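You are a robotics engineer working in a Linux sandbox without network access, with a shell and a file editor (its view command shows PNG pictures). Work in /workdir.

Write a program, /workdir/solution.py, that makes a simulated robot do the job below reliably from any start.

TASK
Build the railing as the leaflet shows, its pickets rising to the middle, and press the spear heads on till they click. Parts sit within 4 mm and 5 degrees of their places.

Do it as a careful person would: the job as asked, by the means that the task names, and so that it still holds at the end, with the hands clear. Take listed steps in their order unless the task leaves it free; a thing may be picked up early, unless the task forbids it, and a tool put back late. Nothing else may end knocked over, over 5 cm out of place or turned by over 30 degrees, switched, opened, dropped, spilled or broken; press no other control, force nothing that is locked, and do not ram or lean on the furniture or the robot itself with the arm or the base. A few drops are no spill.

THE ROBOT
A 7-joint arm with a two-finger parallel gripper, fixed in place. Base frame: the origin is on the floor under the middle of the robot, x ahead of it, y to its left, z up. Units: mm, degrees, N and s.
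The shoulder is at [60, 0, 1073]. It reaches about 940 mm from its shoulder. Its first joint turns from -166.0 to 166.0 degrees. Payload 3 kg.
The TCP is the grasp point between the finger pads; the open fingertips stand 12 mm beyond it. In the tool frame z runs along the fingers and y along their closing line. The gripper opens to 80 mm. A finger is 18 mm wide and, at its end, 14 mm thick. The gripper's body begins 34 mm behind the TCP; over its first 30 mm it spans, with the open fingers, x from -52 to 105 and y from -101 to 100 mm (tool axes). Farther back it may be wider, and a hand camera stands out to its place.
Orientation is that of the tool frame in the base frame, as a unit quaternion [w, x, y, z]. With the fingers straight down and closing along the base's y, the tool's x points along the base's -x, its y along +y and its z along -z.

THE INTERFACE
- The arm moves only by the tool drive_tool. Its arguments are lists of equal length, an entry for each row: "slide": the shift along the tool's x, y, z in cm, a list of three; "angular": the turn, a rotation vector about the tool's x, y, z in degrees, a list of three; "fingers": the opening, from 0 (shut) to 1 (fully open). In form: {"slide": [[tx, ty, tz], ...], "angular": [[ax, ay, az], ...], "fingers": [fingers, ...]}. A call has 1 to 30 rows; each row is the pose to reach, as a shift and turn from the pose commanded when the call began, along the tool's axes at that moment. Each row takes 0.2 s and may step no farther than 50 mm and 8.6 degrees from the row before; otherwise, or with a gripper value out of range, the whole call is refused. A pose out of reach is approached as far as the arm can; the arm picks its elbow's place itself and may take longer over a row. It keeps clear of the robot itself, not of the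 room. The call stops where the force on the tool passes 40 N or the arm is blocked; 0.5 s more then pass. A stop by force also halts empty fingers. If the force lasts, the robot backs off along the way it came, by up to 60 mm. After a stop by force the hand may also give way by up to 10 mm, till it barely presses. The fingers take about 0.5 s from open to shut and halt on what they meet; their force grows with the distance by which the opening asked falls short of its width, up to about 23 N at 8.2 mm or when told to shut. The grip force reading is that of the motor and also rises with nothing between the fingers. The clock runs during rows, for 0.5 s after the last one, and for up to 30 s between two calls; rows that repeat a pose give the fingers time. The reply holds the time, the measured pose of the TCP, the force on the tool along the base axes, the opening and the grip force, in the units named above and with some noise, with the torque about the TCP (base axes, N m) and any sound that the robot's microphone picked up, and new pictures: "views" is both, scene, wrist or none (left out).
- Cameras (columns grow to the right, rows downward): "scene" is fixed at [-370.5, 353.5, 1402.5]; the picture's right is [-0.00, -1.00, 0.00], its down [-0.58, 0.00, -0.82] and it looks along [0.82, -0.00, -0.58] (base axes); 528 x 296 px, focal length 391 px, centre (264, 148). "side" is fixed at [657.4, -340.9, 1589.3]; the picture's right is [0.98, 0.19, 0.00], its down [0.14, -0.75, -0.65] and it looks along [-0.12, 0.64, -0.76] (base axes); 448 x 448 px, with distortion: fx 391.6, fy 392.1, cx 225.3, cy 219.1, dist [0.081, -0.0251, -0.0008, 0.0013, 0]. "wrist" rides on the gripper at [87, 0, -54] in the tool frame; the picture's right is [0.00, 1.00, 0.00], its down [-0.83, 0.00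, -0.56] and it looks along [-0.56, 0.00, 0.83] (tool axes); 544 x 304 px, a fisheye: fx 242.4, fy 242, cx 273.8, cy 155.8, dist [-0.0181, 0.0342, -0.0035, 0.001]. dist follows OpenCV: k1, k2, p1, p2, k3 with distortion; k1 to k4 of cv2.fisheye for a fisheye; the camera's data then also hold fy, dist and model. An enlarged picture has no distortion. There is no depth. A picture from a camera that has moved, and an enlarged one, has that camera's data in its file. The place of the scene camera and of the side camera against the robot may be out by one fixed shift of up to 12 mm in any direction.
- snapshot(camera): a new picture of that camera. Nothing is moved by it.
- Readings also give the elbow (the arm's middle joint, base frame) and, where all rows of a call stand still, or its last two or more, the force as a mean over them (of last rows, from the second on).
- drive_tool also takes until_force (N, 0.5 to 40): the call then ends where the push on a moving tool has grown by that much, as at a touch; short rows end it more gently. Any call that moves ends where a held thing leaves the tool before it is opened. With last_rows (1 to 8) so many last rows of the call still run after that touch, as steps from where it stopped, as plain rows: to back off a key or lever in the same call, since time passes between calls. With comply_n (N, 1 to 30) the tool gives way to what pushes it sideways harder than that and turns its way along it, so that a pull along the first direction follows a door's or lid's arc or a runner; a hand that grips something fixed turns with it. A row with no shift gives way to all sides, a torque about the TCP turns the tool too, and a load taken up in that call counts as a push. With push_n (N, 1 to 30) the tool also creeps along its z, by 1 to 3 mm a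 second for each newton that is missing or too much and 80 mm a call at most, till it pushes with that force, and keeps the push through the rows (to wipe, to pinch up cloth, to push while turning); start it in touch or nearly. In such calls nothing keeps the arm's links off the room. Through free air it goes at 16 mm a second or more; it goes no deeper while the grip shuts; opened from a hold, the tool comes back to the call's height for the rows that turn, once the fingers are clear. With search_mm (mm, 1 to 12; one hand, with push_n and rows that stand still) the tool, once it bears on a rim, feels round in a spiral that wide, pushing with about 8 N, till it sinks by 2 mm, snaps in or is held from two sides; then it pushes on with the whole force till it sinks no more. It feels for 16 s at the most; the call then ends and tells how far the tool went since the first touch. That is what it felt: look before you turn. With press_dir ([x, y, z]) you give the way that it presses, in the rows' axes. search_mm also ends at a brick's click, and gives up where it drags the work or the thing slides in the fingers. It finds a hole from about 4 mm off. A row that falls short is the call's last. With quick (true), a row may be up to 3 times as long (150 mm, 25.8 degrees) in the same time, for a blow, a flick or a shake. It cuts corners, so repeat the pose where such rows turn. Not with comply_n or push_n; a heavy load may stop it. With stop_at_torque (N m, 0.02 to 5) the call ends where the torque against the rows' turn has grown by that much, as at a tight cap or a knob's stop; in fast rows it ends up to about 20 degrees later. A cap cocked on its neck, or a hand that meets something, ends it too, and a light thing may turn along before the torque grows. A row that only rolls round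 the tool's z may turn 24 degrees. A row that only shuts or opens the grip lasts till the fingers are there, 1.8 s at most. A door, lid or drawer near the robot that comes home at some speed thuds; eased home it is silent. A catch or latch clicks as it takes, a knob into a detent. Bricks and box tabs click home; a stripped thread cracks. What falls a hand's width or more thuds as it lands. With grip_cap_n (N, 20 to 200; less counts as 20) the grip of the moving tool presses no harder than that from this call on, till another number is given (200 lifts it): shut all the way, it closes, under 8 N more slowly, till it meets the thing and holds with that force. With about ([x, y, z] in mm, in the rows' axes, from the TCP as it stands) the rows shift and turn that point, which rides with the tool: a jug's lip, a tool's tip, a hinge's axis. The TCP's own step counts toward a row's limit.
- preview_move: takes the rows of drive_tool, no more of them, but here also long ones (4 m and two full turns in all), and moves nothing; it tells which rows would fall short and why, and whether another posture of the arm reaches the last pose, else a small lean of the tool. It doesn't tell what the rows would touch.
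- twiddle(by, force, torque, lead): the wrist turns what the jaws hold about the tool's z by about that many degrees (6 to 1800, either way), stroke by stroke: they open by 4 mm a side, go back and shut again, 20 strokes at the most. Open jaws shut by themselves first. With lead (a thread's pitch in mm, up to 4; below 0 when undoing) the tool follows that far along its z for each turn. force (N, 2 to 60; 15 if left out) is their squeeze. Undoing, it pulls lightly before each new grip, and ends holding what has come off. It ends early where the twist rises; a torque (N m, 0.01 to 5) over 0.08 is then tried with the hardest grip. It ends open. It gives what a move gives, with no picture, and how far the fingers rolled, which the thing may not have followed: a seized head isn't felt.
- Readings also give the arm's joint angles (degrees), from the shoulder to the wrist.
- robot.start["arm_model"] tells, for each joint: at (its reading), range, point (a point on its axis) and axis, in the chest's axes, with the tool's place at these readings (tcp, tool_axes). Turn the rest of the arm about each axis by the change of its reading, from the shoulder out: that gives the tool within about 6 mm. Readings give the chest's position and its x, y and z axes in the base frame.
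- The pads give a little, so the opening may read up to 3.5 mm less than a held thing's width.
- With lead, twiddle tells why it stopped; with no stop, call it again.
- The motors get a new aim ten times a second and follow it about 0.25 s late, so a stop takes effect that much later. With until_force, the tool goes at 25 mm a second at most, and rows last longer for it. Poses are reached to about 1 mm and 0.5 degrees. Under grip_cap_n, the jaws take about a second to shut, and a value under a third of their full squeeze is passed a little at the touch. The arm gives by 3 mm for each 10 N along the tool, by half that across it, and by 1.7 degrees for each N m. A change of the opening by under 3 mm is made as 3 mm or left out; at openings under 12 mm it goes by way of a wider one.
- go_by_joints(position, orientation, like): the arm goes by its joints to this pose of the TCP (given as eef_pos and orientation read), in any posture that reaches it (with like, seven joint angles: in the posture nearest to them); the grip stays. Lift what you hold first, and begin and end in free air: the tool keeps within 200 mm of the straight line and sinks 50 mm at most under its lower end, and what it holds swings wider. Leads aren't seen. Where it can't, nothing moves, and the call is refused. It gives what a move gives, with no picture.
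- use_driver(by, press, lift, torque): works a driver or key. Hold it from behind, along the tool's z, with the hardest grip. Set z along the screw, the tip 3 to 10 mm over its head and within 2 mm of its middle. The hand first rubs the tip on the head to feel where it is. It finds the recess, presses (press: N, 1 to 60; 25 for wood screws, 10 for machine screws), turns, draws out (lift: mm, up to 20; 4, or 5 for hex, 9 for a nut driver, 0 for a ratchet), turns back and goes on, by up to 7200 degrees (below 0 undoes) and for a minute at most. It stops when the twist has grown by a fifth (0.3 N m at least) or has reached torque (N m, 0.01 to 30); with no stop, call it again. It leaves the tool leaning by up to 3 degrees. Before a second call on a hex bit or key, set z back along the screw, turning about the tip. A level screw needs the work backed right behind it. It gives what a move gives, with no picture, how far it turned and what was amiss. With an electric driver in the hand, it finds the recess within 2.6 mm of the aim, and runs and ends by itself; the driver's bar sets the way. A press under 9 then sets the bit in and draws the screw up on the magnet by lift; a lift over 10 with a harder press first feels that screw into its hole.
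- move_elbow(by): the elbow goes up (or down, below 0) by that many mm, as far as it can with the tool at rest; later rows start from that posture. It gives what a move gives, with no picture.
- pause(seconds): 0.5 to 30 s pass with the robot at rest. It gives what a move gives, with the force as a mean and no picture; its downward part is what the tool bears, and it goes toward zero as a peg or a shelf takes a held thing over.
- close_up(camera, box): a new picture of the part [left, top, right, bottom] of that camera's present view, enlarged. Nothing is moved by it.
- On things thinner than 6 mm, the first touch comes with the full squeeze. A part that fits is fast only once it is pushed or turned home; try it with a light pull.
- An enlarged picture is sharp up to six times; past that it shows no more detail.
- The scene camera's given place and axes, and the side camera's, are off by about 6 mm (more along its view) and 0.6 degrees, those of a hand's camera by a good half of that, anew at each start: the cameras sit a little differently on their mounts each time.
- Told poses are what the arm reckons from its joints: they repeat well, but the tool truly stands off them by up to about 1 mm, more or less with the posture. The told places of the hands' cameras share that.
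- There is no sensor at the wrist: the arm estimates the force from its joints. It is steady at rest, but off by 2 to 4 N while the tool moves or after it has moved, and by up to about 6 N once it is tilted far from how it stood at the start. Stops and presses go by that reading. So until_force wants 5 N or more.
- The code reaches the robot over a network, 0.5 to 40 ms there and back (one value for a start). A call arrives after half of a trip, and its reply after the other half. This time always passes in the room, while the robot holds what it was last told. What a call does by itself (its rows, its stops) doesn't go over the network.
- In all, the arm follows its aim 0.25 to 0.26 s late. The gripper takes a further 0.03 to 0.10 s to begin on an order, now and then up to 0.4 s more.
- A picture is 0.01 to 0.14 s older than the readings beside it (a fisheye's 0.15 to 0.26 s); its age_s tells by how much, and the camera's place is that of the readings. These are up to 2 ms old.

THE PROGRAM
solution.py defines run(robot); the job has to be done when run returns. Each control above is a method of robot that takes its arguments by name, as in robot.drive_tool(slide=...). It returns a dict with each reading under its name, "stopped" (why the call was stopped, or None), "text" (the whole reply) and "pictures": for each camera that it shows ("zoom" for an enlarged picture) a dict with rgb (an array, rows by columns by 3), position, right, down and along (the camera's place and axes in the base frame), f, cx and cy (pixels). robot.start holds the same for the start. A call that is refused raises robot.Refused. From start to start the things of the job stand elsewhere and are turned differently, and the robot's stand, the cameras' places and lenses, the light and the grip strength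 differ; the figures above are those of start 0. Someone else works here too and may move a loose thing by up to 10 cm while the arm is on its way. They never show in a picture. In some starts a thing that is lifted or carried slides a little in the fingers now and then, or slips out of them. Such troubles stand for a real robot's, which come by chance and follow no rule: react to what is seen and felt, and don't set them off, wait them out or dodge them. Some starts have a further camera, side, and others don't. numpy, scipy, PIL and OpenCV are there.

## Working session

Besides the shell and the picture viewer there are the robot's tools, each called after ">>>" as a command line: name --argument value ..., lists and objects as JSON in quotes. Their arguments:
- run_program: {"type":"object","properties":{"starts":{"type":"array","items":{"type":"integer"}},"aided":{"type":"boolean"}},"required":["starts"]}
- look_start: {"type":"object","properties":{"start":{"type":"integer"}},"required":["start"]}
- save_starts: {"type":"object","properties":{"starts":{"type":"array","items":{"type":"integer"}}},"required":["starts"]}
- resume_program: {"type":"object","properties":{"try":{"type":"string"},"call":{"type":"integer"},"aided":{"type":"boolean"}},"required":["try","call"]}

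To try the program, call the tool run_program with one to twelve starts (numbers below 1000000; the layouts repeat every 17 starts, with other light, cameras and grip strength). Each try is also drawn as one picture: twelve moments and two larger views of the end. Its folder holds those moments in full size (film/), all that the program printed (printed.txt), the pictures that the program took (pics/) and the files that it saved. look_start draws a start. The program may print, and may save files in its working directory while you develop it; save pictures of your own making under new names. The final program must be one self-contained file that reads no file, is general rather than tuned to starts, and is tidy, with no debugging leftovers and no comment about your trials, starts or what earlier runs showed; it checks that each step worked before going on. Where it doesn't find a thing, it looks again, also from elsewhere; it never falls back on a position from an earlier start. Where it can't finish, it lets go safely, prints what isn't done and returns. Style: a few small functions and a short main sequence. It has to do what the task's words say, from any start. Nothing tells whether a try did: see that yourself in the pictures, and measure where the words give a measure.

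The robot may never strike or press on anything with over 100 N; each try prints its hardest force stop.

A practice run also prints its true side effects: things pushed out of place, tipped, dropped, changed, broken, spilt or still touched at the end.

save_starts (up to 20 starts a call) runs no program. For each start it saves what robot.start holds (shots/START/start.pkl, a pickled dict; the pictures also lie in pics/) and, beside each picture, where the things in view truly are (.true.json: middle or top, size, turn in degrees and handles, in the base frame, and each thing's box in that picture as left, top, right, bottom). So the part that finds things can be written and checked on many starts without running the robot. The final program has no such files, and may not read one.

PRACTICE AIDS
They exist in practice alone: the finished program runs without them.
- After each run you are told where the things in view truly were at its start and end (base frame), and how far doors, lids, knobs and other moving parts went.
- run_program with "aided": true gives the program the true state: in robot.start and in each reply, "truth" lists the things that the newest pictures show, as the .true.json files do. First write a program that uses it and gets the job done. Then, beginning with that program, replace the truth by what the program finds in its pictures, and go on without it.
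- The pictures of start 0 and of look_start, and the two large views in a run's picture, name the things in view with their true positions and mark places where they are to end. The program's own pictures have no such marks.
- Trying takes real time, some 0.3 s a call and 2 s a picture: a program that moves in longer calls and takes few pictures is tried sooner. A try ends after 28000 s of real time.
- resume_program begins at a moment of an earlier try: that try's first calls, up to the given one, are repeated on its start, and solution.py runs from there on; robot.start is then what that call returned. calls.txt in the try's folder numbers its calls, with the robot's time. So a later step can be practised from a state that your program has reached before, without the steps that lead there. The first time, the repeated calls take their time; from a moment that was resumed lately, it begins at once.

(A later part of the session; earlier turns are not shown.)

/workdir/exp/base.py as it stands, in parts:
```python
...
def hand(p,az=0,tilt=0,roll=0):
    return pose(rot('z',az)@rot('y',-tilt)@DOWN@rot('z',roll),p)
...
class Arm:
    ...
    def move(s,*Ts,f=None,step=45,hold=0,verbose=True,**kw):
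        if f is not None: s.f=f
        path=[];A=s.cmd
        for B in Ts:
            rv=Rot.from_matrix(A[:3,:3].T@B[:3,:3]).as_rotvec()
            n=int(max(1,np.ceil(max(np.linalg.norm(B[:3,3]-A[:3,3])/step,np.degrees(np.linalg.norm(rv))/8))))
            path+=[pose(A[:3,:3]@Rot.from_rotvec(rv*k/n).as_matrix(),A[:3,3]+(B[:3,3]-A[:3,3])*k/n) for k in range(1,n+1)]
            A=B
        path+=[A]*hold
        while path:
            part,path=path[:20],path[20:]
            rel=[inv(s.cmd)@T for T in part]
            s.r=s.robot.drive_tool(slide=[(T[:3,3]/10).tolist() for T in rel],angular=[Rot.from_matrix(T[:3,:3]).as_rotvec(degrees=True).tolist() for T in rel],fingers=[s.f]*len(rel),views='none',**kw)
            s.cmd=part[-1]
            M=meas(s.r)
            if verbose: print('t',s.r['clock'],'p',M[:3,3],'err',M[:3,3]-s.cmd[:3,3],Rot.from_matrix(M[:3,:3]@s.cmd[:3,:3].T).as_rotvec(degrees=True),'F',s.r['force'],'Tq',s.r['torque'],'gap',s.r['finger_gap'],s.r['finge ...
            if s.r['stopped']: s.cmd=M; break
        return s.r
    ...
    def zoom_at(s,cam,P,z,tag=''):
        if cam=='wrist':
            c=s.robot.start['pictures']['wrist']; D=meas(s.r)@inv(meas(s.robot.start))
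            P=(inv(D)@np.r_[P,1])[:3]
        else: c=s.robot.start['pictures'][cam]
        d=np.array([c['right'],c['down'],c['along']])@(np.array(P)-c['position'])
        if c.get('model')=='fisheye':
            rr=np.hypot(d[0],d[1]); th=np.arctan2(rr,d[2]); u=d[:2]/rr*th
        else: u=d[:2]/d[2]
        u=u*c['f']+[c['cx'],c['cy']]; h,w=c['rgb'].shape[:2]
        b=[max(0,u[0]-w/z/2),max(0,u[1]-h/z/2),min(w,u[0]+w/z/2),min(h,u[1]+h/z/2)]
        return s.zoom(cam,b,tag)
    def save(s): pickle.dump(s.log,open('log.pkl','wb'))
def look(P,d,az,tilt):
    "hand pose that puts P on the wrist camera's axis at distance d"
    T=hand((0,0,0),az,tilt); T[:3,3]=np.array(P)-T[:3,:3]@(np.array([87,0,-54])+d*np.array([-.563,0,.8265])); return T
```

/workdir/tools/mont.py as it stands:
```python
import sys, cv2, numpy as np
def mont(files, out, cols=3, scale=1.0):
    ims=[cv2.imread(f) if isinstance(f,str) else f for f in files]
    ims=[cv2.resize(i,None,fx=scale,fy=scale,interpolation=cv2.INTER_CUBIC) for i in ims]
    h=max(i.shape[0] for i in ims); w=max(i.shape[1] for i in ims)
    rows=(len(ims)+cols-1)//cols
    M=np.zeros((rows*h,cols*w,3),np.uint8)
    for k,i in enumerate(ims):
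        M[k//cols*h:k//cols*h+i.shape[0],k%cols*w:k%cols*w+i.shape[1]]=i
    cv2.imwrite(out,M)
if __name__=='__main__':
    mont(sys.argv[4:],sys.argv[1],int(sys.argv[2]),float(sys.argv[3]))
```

```bash
cd /workdir; head -12 runs/004*/printed.txt | cut -c1-400; ls runs/004* runs/004*/pics; P=runs/004_start0/pics; python3 tools/mont.py tmp/a.png 4 0.9 $P/00[1-8]_zoom.png $P/009_wrist.png $P/010_zoom.png $P/012_zoom.png  $P/013_zoom.png
```

```text
t 1.4 p [ 449.4  100.3 1080.5] err [-0.6  0.3  0.5] [-0.25  0.21 -0.24] F [1.1, 0.7, 1.3] Tq [-0.17, 0.04, 0.0] gap 80.1 0.0 q [6.8, -26.0, 7.1, 143.5, 3.3, 62.6, 2.0]  joints allow a turn about the tool's z of: [160.0, -260.0]
t 3.3 p [ 450.2  100.4 1080.2] err [0.2 0.4 0.2] [-0.21  0.15  0.03] F [0.0, 0.3, 1.8] Tq [-0.03, -0.04, 0.04] gap 80.1 0.1 q [14.6, -25.7, -0.1, 143.5, -0.2, 62.3, -40.4]  joints allow a turn about the tool's z of: [210.0, -220.0]
t 5.1 p [ 450.2   99.9 1080.1] err [ 0.2 -0.1  0.1] [0.16 0.01 0.23] F [0.8, 1.5, 2.8] Tq [-0.14, 0.22, 0.07] gap 80.1 0.2 q [22.4, -26.1, -7.5, 143.6, -3.5, 62.2, -82.9]  joints allow a turn about the tool's z of: [250.0, -170.0]
t 8.7 p [ 449.5   99.5 1079.8] err [-0.5 -0.5 -0.2] [ 0.16 -0.26 -0.04] F [1.4, 0.8, -0.9] Tq [-0.25, 0.25, -0.03] gap 80.1 0.1 q [15.0, -27.0, 23.4, 172.9, 55.4, -30.1, -22.0]  joints allow a turn about the tool's z of: [140.0, -190.0]
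t 11.1 p [ 450.   100.1 1078.4] err [ 0.   0.1 -1.6] [  2.93 -32.15  -4.86] F [-0.5, 0.1, 0.3] Tq [-0.1, 0.23, 0.06] gap 80.1 0.1 q [17.4, -16.1, 5.0, 133.9, 162.9, -32.7, -150.4]  out of reach, approached as far as the arm can: row 5 (row 5: joint 5, 6 at its end (1 is at the shoulder); short by 2.0 mm and 10.0 degrees) joints allow a turn about the tool's z of: [270.0, -60.0]
t 13.8 p [513.5 310.5 891.4] err [126.99   9.73   8.01] [  3.03 -31.84  -4.98] F [2.2, -2.9, -1.5] Tq [-0.01, 0.01, 0.24] gap 80.1 0.1 q [-57.3, -68.2, 106.5, 136.0, 147.5, 28.1, -103.2]  joints allow a turn about the tool's z of: [260.0, -50.0]
{'position': array([443. , 242.2, 860.3]), 'right': array([-0.57,  0.75, -0.33]), 'down': array([-0.13,  0.32,  0.94]), 'along': array([ 0.81,  0.58, -0.08]), 'f': 242.4, 'cx': 273.8, 'cy': 155.8, 'fy': 242.0, 'dist': array([-0.02,  0.03, -0.  ,  0.  ]), 'model': 'fisheye', 'age_s': 0.156, 'rgb': array([[[0, 0, 0],
        [0, 2, 0],
        [0, 0, 0],
        ...,
        [0, 0, 0],
        [0, 0, 0],
runs/004_start0:
calls.txt
film
film.png
log.pkl
pics
printed.txt
solution.py

runs/004_start0/pics:
000_scene.json
000_scene.png
000_side.json
000_side.png
000_wrist.json
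000_wrist.png
002_zoom.json
002_zoom.png
003_zoom.json
003_zoom.png
005_zoom.json
005_zoom.png
006_zoom.json
006_zoom.png
009_zoom.json
009_zoom.png
010_zoom.json
010_zoom.png
012_zoom.json
012_zoom.png
013_zoom.json
013_zoom.png
017_wrist.json
017_wrist.png
018_zoom.json
018_zoom.png
019_zoom.json
019_zoom.png
020_zoom.json
020_zoom.png
021_zoom.json
021_zoom.png[ WARN:0@0.049] global loadsave.cpp:275 findDecoder imread_('runs/004_start0/pics/009_wrist.png'): can't open/read file: check file path/integrity
Traceback (most recent call last):
  File "/workdir/tools/mont.py", line 12, in <module>
    mont(sys.argv[4:],sys.argv[1],int(sys.argv[2]),float(sys.argv[3]))
    ~~~~^^^^^^^^^^^^^^^^^^^^^^^^^^^^^^^^^^^^^^^^^^^^^^^^^^^^^^^^^^^^^^
  File "/workdir/tools/mont.py", line 4, in mont
    ims=[cv2.resize(i,None,fx=scale,fy=scale,interpolation=cv2.INTER_CUBIC) for i in ims]
         ~~~~~~~~~~^^^^^^^^^^^^^^^^^^^^^^^^^^^^^^^^^^^^^^^^^^^^^^^^^^^^^^^^
cv2.error: OpenCV(4.12.0) /io/opencv/modules/imgproc/src/resize.cpp:4208: error: (-215:Assertion failed) !ssize.empty() in function 'resize'
```

View /workdir/tmp/a.png

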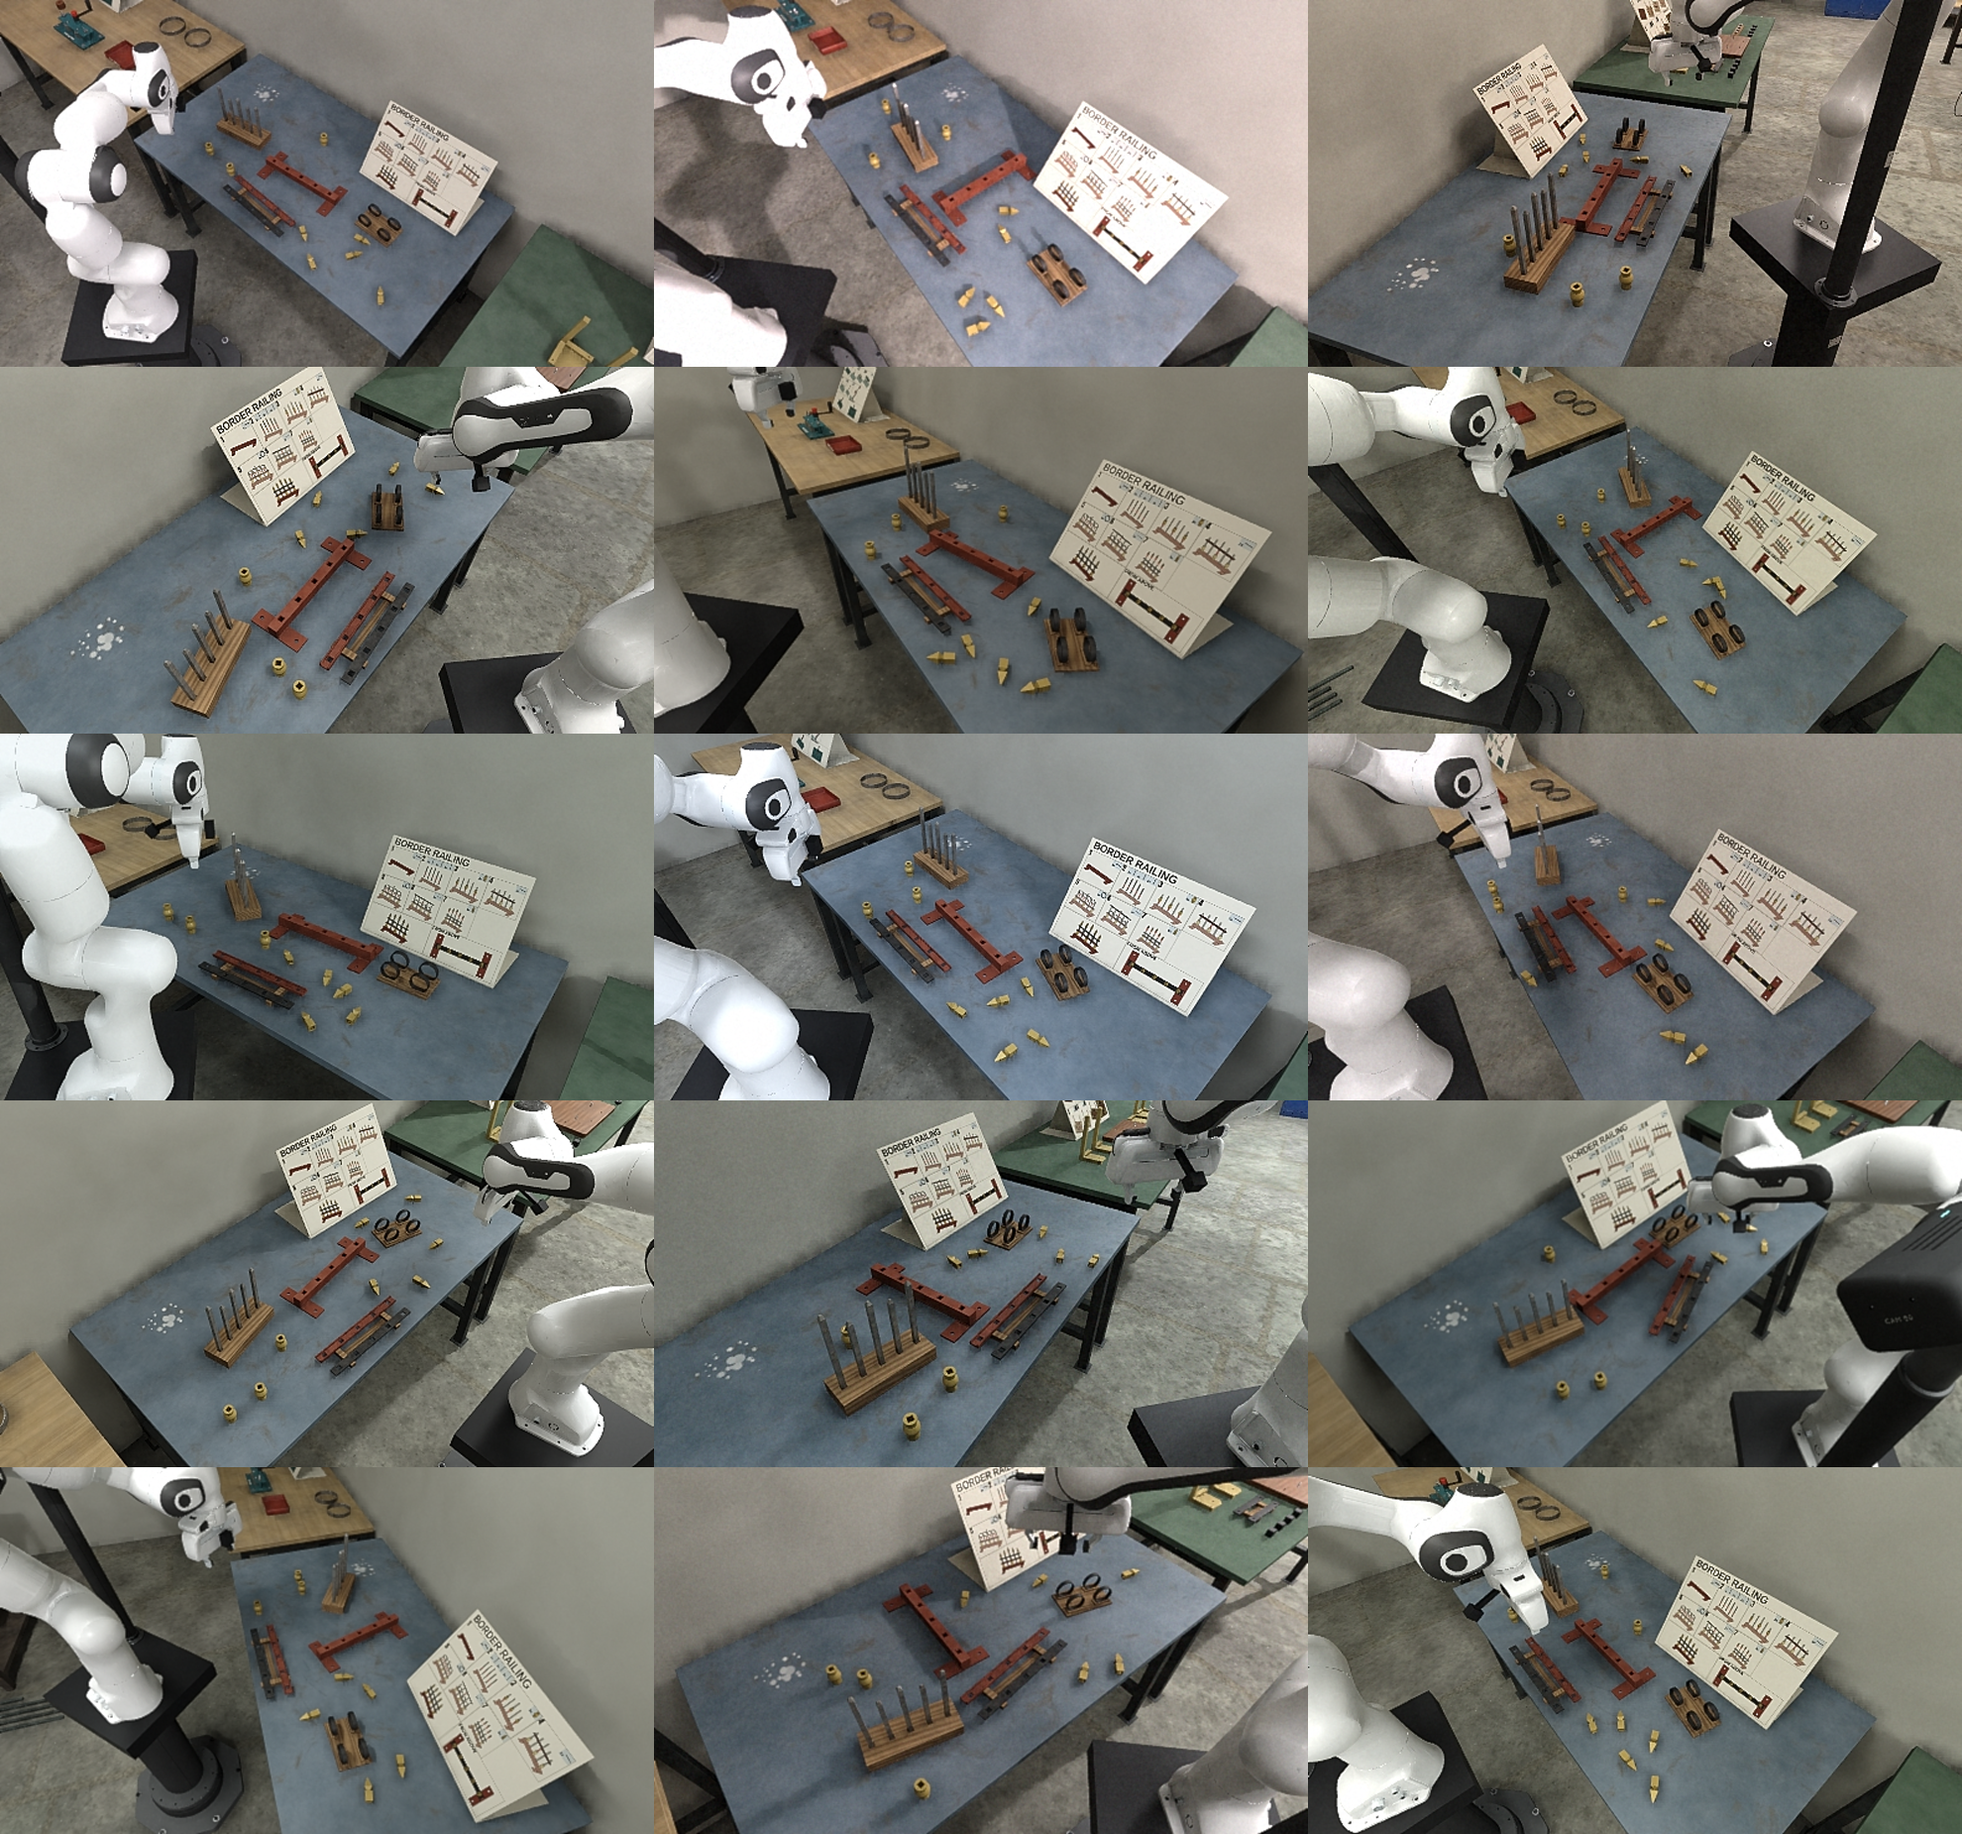

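```bash
cd /workdir; P=runs/004_start0/pics; rm tmp/a.png; python3 tools/mont.py tmp/a.png 4 0.8 $P/002_zoom.png $P/005_zoom.png $P/009_zoom.png $P/012_zoom.png $P/003_zoom.png $P/006_zoom.png $P/010_zoom.png $P/013_zoom.png $P/017_wrist.png $P/018_zoom.png $P/020_zoom.png  $P/021_zoom.png
```

```text
(no output)
```

View /workdir/tmp/a.png

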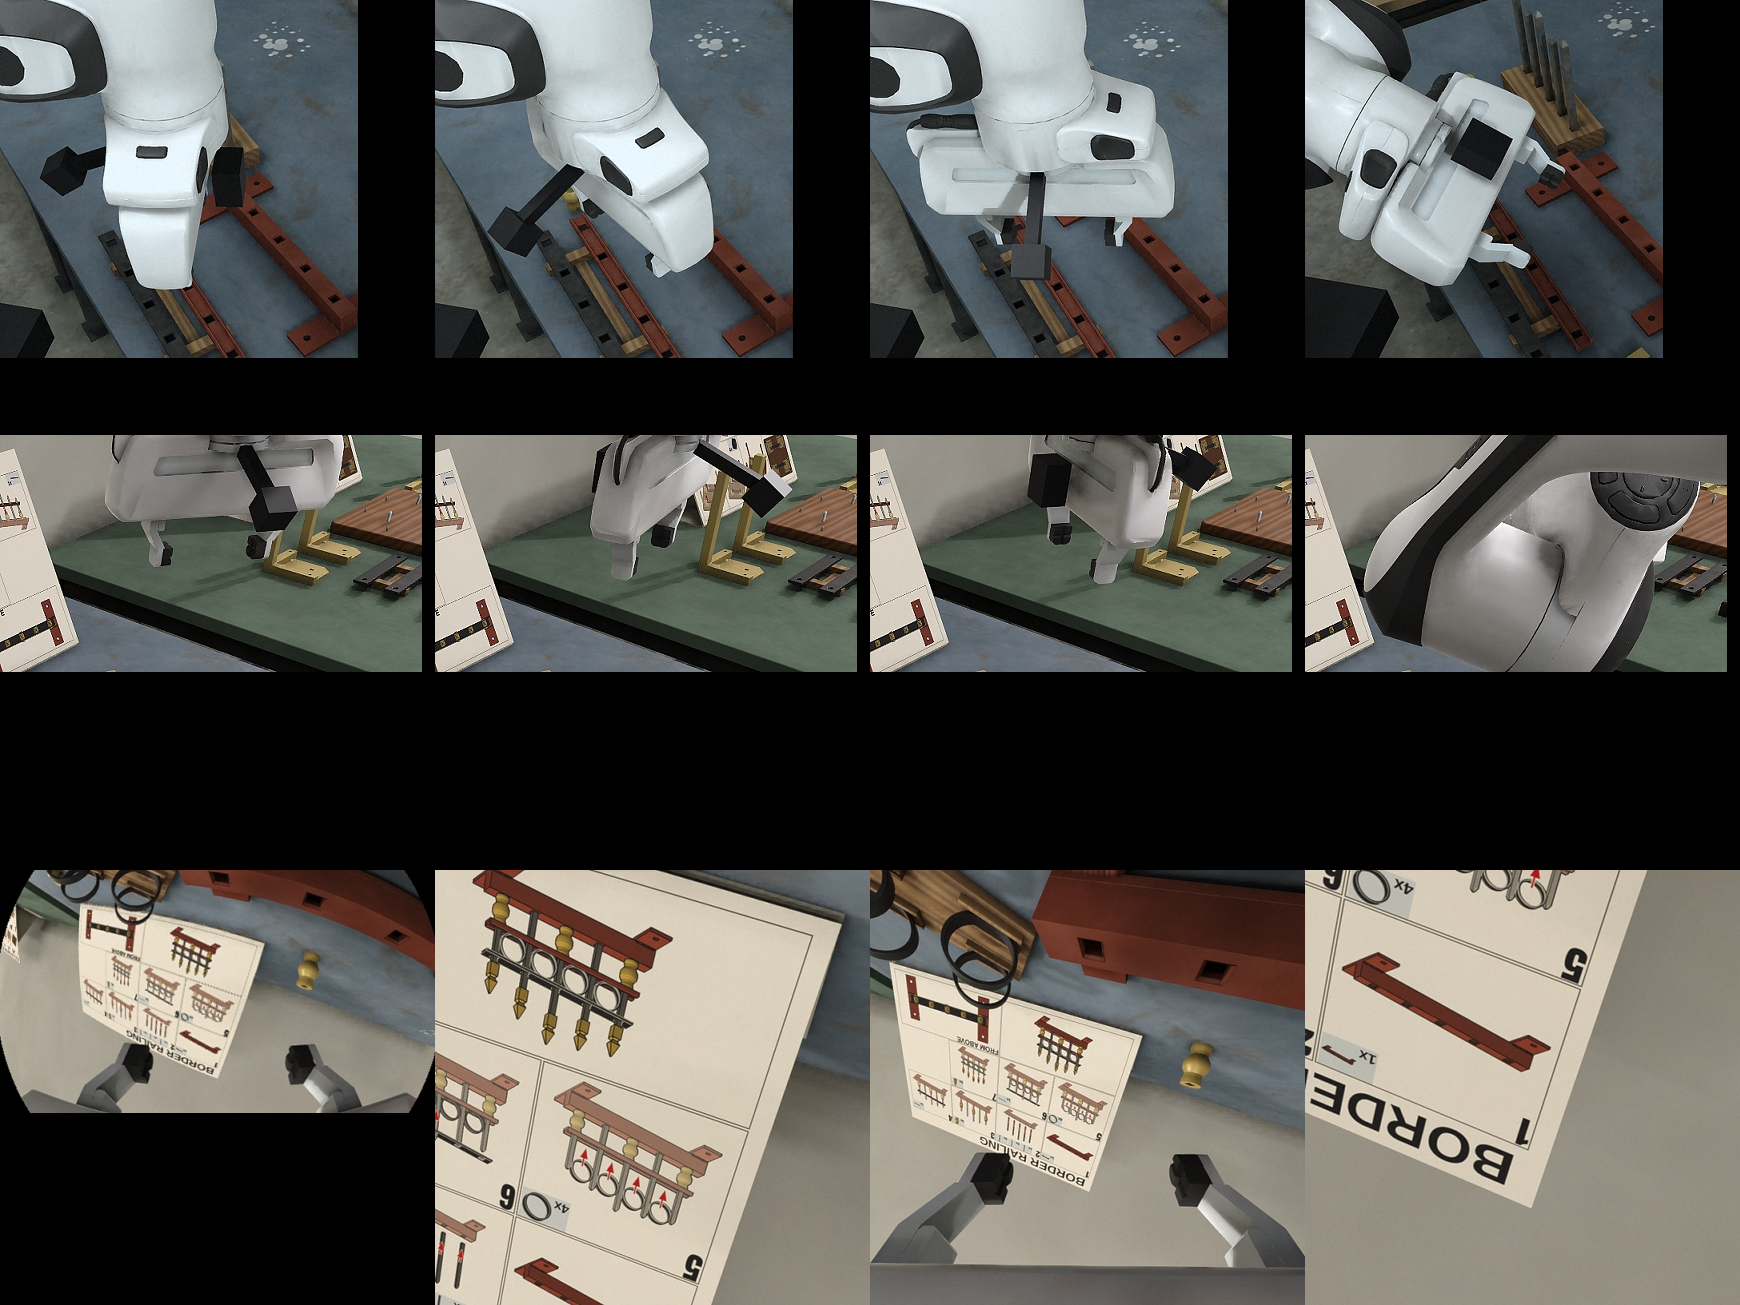

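```bash
cd /workdir; python3 - <<'E'
s=open('exp/base.py').read()
s=s.replace("if s.r['stopped']: s.cmd=M; break","if s.r['stopped'] or 'out of reach' in s.r['text']: s.cmd=M; print('STOP'); break")
s=s.replace("b=[max(0,u[0]-w/z/2),max(0,u[1]-h/z/2),min(w,u[0]+w/z/2),min(h,u[1]+h/z/2)]","k=w/z/2; kh=k if cam=='wrist' else h/z/2; b=[max(0,u[0]-k),max(0,u[1]-kh),min(w,u[0]+k),min(h,u[1]+kh)]")
s=s.replace("'chest position','chest axes')","'chest position','chest axes',\"joints allow a turn about the tool's z of\")")
open('exp/base.py','w').write(s)
E
cat exp/base.py > solution.py; cat >> solution.py <<'E'
def run(robot):
    a=Arm(robot)
    def views(tag,P,d,z,azs,tilt=0,pts=None):
        for az in azs:
            T=look(P,d,az,tilt); U=a.cmd.copy(); U[2,3]=max(U[2,3],1000); V=T.copy(); V[2,3]=max(V[2,3],1000)
            a.move(U,V,T,hold=2)
            a.zoom_at('wrist',P,z,tag)
            for Q,zz in pts or []: a.zoom_at('wrist',Q,zz,tag)
    u=np.array([np.cos(np.radians(-43)),np.sin(np.radians(-43)),0]); B=np.array([452,371,778.])
    views('base',B,330,2,[47,-43,137],pts=[(B+124*u,4),(B-124*u,4),(B,6)])
    views('base',B,330,2,[47],tilt=-30,pts=[(B+124*u,4),(B-124*u,4),(B,6)])
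    C=np.array([326,261,760.]); u=np.array([np.cos(np.radians(-47)),np.sin(np.radians(-47)),0])
    views('rails',C,300,2,[43,-47],pts=[(C+124*u,5),(C-124*u,5)])
    views('rails',C,300,2,[43],tilt=-30,pts=[(C+124*u,5),(C-124*u,5)])
    views('collar',[223,429,770],180,6,[10,70,130])
    views('spear',[575,-51,749],170,5,[-25,30,-115,65])
    views('ring',[673,201,770],220,3,[9,60,-81])
    a.move(hand([500,300,1080],40))
    views('picket',[276,603,860],330,2.5,[43,100],pts=[([219,665,950],6),([333,541,935],6),([276,603,780],4)])
    a.save()
E
```

```text
(no output)
```

>>> run_program --starts '[0]'

```text
start 0: the program ran to its end; ended at 82 s after 66 calls; force stops 0; side effects: none; picture: runs/005_start0/film.png
truly, at the start (base frame, mm): bottom rail middle [452.0, 371.0, 759.0], turned -43.0 degrees; short picket middle [247.0, 634.0, 830.0], turned -47.0 degrees; medium picket middle [333.0, 541.0, 840.0], turned -47.0 degrees; long picket middle [219.0, 665.0, 850.0], turned -47.0 degrees; medium picket middle [276.0, 603.0, 840.0], turned -47.0 degrees; short picket middle [304.0, 572.0, 830.0], turned -47.0 degrees; cast collar middle [223.0, 429.0, 765.0], turned -176.0 degrees; cast collar middle [582.0, 475.0, 765.0], turned 114.0 degrees; cast collar middle [137.0, 608.0, 765.0], turned -45.0 degrees; channel rail middle [347.0, 280.0, 759.0], turned -47.0 degrees; flat rail middle [306.0, 242.0, 756.0], turned -47.0 degrees; iron ring middle [639.0, 238.0, 774.0], turned -81.0 degrees; iron ring middle [694.0, 247.0, 774.0], turned -81.0 degrees; iron ring middle [652.0, 155.0, 774.0], turned -81.0 degrees; iron ring middle [707.0, 164.0, 774.0], turned -81.0 degrees; spear head middle [575.0, -51.0, 749.0], turned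 -25.0 degrees
truly, at the end (base frame, mm): bottom rail middle [452.0, 371.0, 759.0], turned -43.0 degrees; short picket middle [247.0, 634.0, 830.0], turned -47.0 degrees; medium picket middle [333.0, 541.0, 840.0], turned -47.0 degrees; long picket middle [219.0, 665.0, 850.0], turned -47.0 degrees; medium picket middle [276.0, 603.0, 840.0], turned -47.0 degrees; short picket middle [304.0, 572.0, 830.0], turned -47.0 degrees; cast collar middle [223.0, 429.0, 765.0], turned -176.0 degrees; cast collar middle [582.0, 475.0, 765.0], turned 114.0 degrees; cast collar middle [137.0, 608.0, 765.0], turned -45.0 degrees; channel rail middle [347.0, 280.0, 759.0], turned -47.0 degrees; flat rail middle [306.0, 242.0, 756.0], turned -47.0 degrees; iron ring middle [639.0, 238.0, 774.0], turned -81.0 degrees; iron ring middle [694.0, 247.0, 774.0], turned -81.0 degrees; iron ring middle [652.0, 155.0, 774.0], turned -81.0 degrees; iron ring middle [707.0, 164.0, 774.0], turned -81.0 degrees; spear head middle [575.0, -51.0, 749.0], turned -25.0 degrees
.09, 0.15, 0.02] gap 80.1 0.0 q [44.3, 27.0, -46.5, 133.3, 37.2, 33.3, -6.5]  mean force: [0.38, -0.19, 0.44]
t 54.1 p [567.4 -55.  835.8] err [-0.06  0.35  0.29] [0.   0.   0.13] F [1.0, 0.2, 1.2] Tq [-0.15, 0.1, 0.24] gap 80.1 0.1 q [120.7, -29.0, -130.1, 132.8, -40.8, 34.6, -8.0]  mean force: [1.21, 0.33, 0.65]
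t 58.8 p [ 576.7  -45.2 1000. ] err [-0.21 -0.16  0.  ] [-0.16  0.   -0.  ] F [-2.0, -0.4, 1.4] Tq [-0.03, -0.18, 0.06] gap 80.1 0.0 q [61.8, 0.2, -66.8, 129.7, -0.1, 50.3, 87.1] 
t 61.1 p [578.1 -43.5 835.1] err [-0.58 -0.39 -0.4 ] [0.04 0.16 0.09] F [0.9, 1.8, 1.3] Tq [-0.29, 0.16, 0.06] gap 80.1 0.1 q [44.5, 28.7, -46.5, 131.1, 38.1, 34.5, 83.8]  mean force: [1.16, 1.13, 1.1]
t 64.5 p [ 575.5  -48.6 1000. ] err [1.94 5.49 0.  ] [-0.02 -0.27 67.1 ] F [-1.2, 1.1, 2.0] Tq [0.02, 0.12, 0.04] gap 80.1 0.0 q [67.4, 98.8, -111.2, 122.9, 86.1, 112.5, 118.5]  out of reach, approached as far as the arm can: row 12 (row 12: joint 2, 7 at its end (1 is at the shoulder); short by 1.0 mm and 4.0 degrees)
STOP
t 65.4 p [ 575.2  -49.  1000.1] err [ -50.77 -201.83    0.1 ] [ -0.28  -0.17 146.83] F [-1.2, 1.2, 2.0] Tq [0.02, 0.12, 0.05] gap 80.1 0.1 q [67.3, 98.6, -111.2, 122.9, 86.0, 112.5, 118.5]  out of reach, approached as far as the arm can: row 2 (row 2: joint 2, 7 at its end (1 is at the shoulder); short by 11.0 mm and 8.0 degrees)
STOP
t 66.4 p [ 574.2  -50.  1000.2] err [ -80.37 -219.08  102.37] [ -0.1   -0.39 126.31] F [-0.3, 2.8, 1.5] Tq [-0.09, 0.23, 0.02] gap 80.1 0.0 q [67.3, 98.6, -111.2, 123.1, 86.0, 112.5, 118.8]  out of reach, approached as far as the arm can: row 2 (row 2: joint 2, 7 at its end (1 is at the shoulder); short by 15.0 mm and 8.0 degrees)
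STOP
t 70.5 p [665.9 237.7 897.6] err [-1.33  0.29 -0.23] [-0.17  0.15  0.24] F [0.2, 0.4, 0.4] Tq [0.01, 0.06, 0.1] gap 80.1 0.0 q [80.9, 83.0, -88.8, 98.0, 83.1, 88.0, 64.0]  mean force: [0.43, 0.44, 0.15]
t 74.3 p [ 499.7  300.3 1080.7] err [-0.3  0.3  0.7] [0.11 0.04 0.13] F [-0.3, 2.5, 1.0] Tq [-0.22, -0.12, 0.08] gap 80.1 0.0 q [112.1, 67.4, -107.2, 115.2, 62.3, 94.9, -47.9] 
t 78.5 p [ 202.9  534.9 1080.5] err [-0.85 -0.73  1.76] [0.09 0.4  0.18] F [0.0, -1.5, 2.5] Tq [0.17, 0.11, 0.04] gap 80.1 0.1 q [158.5, 26.5, -92.7, 114.9, 28.8, 69.1, 11.2]  mean force: [-0.26, -0.52, 2.18]
t 81.6 p [ 292.5  505.6 1080.9] err [-0.65 -0.11  2.16] [-0.12  0.4   0.14] F [-0.4, -0.2, 1.4] Tq [-0.05, -0.11, 0.0] gap 80.1 0.1 q [146.0, 9.4, -83.8, 115.3, 10.7, 64.3, -42.6]  mean force: [-0.2, 0.04, 1.58]
```

```bash
cd /workdir; R=$(ls -d runs/* | tail -1); echo $R; cat > tools/showlog.py <<'E'
import sys,pickle,cv2,numpy as np
sys.path.insert(0,'/workdir/tools')
from mont import mont
L=pickle.load(open(sys.argv[1]+'/log.pkl','rb'))
idx=eval(sys.argv[2]); ims=[]
for i in idx:
    im=L[i][2]['rgb'][...,::-1].copy(); cv2.putText(im,f'{i} {L[i][0]}',(5,20),0,.6,(0,255,255),1); ims.append(im)
mont(ims,'/workdir/tmp/a.png',int(sys.argv[3]),float(sys.argv[4]))
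E
python3 - <<E
import pickle
L=pickle.load(open('$R/log.pkl','rb')); print([(i,l[0],int(l[2]['f'])) for i,l in enumerate(L)])
E
python3 tools/showlog.py $R "[0,1,3,5,17,20,23,25,26,28,29,30,32,33,34,35,36,38,40,41]" 5 0.72
```

```text
runs/005_start0
[(0, 'base', 377), (1, 'base', 781), (2, 'base', 788), (3, 'base', 1412), (4, 'base', 377), (5, 'base', 846), (6, 'base', 796), (7, 'base', 1410), (8, 'base', 362), (9, 'base', 690), (10, 'base', 658), (11, 'base', 1277), (12, 'base', 377), (13, 'base', 784), (14, 'base', 785), (15, 'base', 1412), (16, 'rails', 377), (17, 'rails', 971), (18, 'rails', 992), (19, 'rails', 378), (20, 'rails', 1070), (21, 'rails', 950), (22, 'rails', 378), (23, 'rails', 978), (24, 'rails', 978), (25, 'collar', 1410), (26, 'collar', 1410), (27, 'collar', 1408), (28, 'spear', 1165), (29, 'spear', 1164), (30, 'spear', 1164), (31, 'spear', 1037), (32, 'ring', 286), (33, 'ring', 286), (34, 'ring', 655), (35, 'picket', 520), (36, 'picket', 1217), (37, 'picket', 1220), (38, 'picket', 890), (39, 'picket', 517), (40, 'picket', 1184), (41, 'picket', 1333), (42, 'picket', 889)]
```

View /workdir/tmp/a.png

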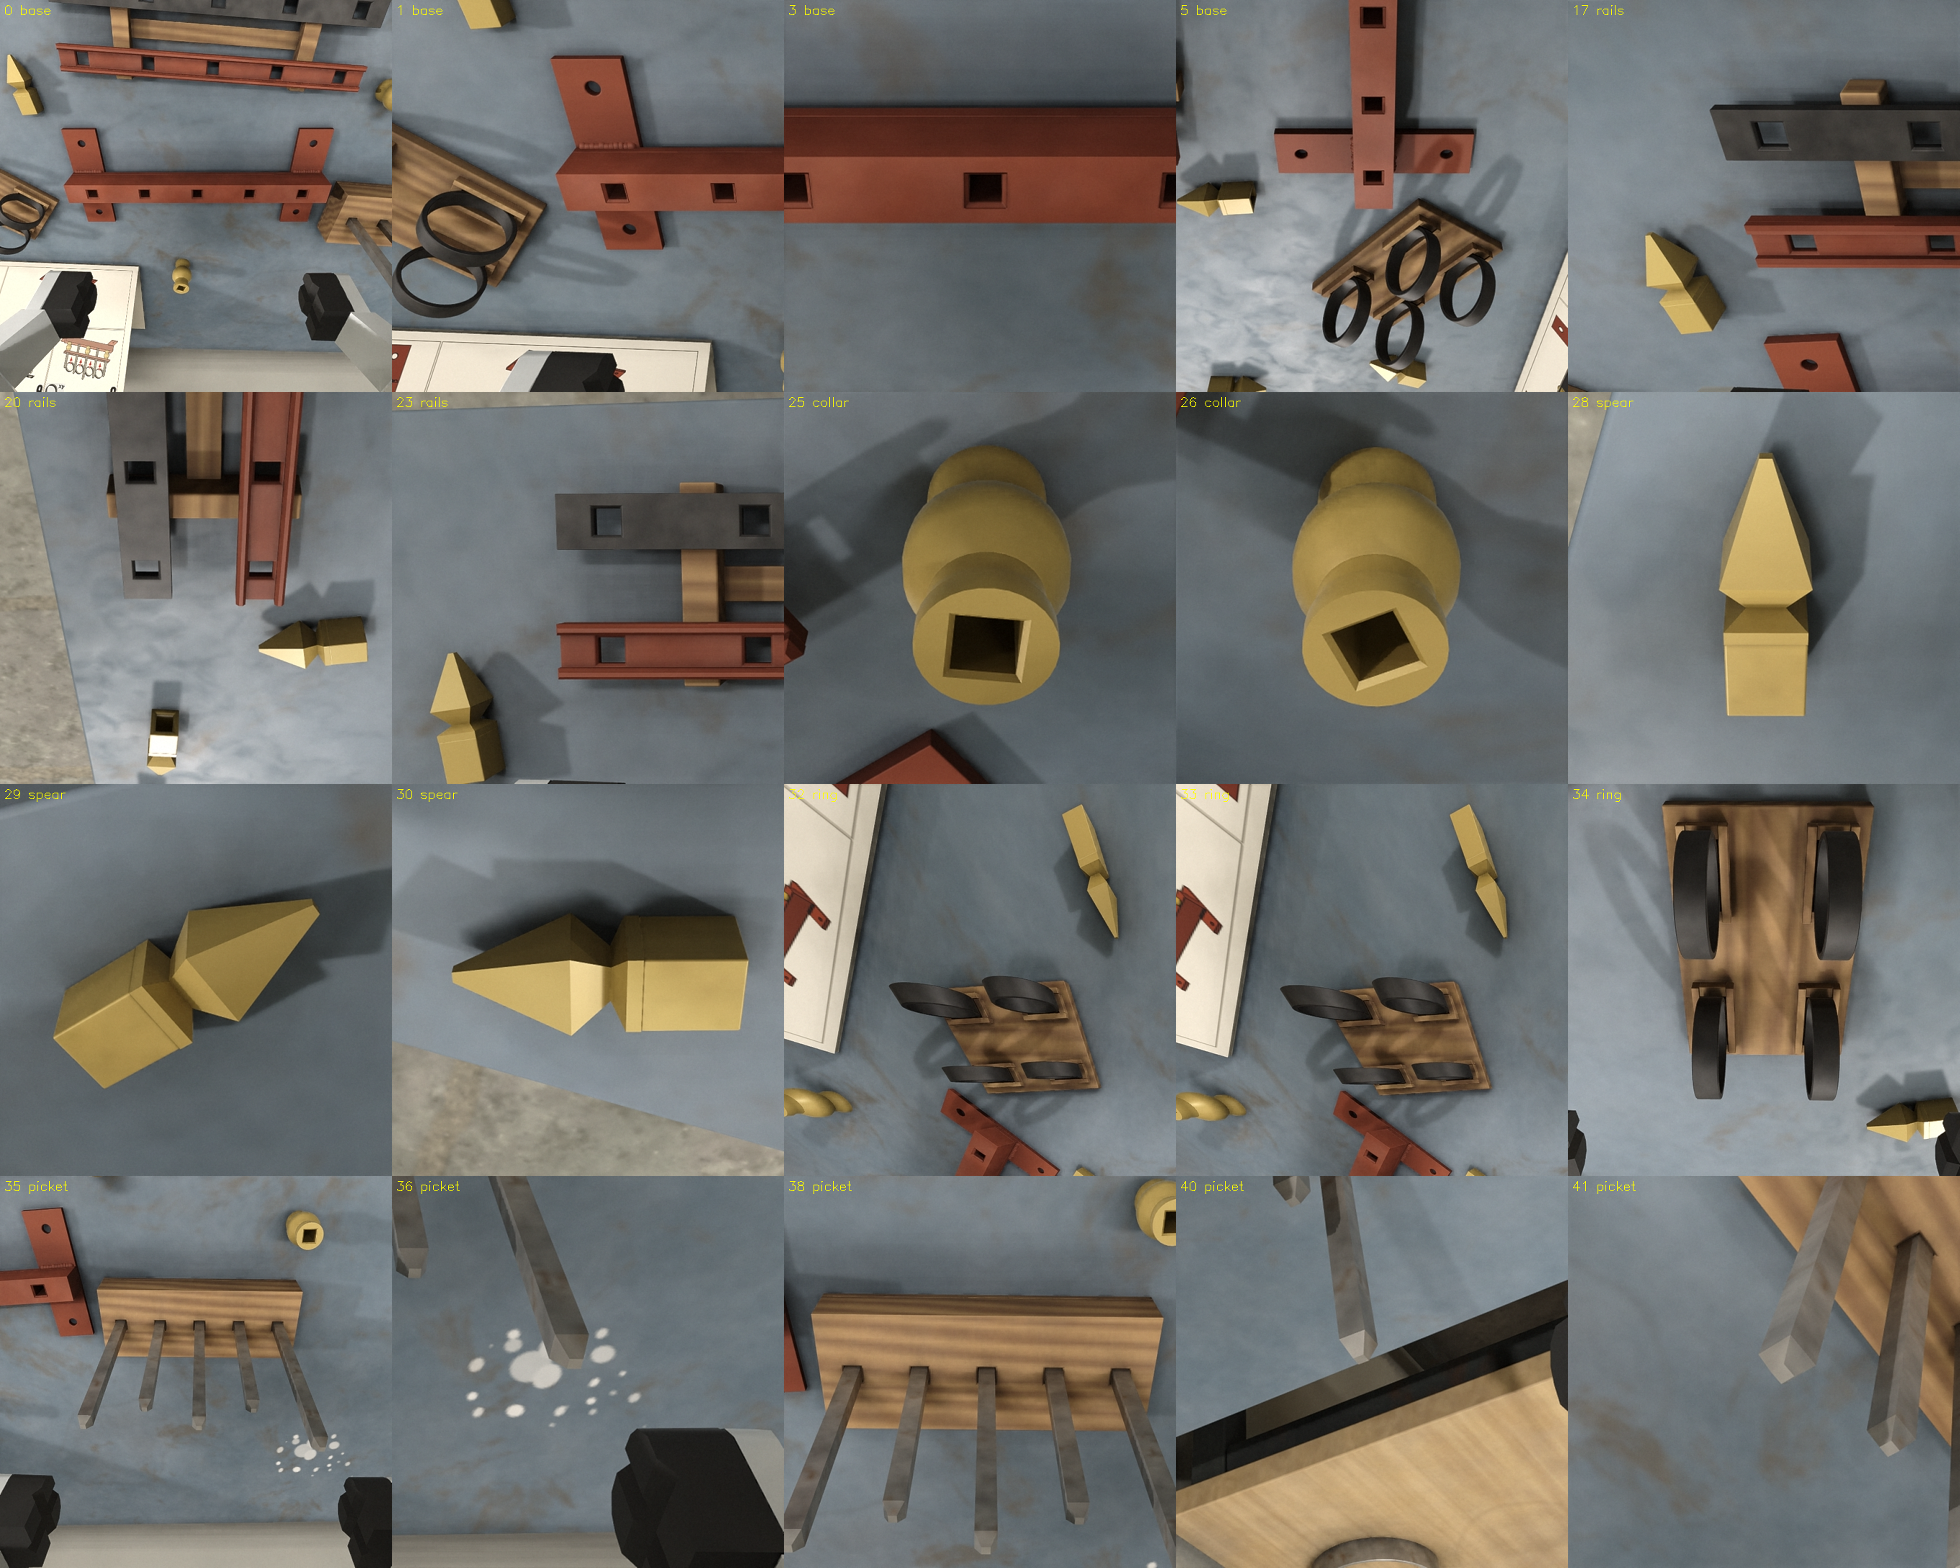

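```bash
cd /workdir; cat > tools/ortho.py <<'E'
import sys,pickle,cv2,numpy as np
sys.path.insert(0,'/workdir/tools')
from mont import mont
def ortho(p,o,u,v,ru,rv,s=6,grid=10):
    a,b=np.meshgrid(np.arange(ru[0],ru[1],1/s),np.arange(rv[1],rv[0],-1/s))
    P=np.array(o)+a[...,None]*u+b[...,None]*v
    d=(P-p['position'])@np.array([p['right'],p['down'],p['along']]).T
    im=cv2.remap(p['rgb'][...,::-1],(d[...,0]/d[...,2]*p['f']+p['cx']-.5).astype('f4'),(d[...,1]/d[...,2]*p['f']+p['cy']-.5).astype('f4'),cv2.INTER_CUBIC)
    im=(255*(im/255.)**.7).astype('u1')
    for x in range(int(np.ceil(ru[0]/grid))*grid,int(ru[1]),grid):
        X=int((x-ru[0])*s); cv2.putText(im,str(x),(X+2,12),0,.4,(0,255,255),1)
        for y in range(int(np.ceil(rv[0]/grid))*grid,int(rv[1]),grid):
            Y=int((rv[1]-y)*s); cv2.drawMarker(im,(X,Y),(0,255,0),0,5); cv2.putText(im,str(y),(2,Y-2),0,.4,(0,255,255),1)
    return im
def uv(yaw): y=np.radians(yaw); return np.array([np.cos(y),np.sin(y),0]),np.array([-np.sin(y),np.cos(y),0])
Z=np.array([0,0,1.])
E
python3 - <<'E'
import sys; sys.path.insert(0,'tools')
from ortho import *
L=pickle.load(open('runs/005_start0/log.pkl','rb')); p=lambda i:L[i][2]
u,v=uv(-43); u2,v2=uv(-47); u3,v3=uv(-25); u4,v4=uv(-81)
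ims=[ortho(p(13),[452,371,778],u,v,(90,170),(-40,40)),ortho(p(13),[452,371,746],u,v,(90,170),(-80,0)),
ortho(p(23),[347,280,764],u2,v2,(80,160),(-70,20),5.3),ortho(p(23),[347,280,754],u2,v2,(30,130),(-80,20),4.8),
ortho(p(30),[575,-51,758],u3,v3,(-40,40),(-40,40)),ortho(p(25),[223,429,790],*uv(-176),(-20,20),(-20,20),12),
ortho(p(38),[276,603,775],u2,v2,(-120,120),(-120,120),2,20),ortho(p(34),[673,201,746],u4,v4,(-80,80),(-80,80),3,20)]
mont(ims,'tmp/a.png',4,1)
E
```

```text
(no output)
```

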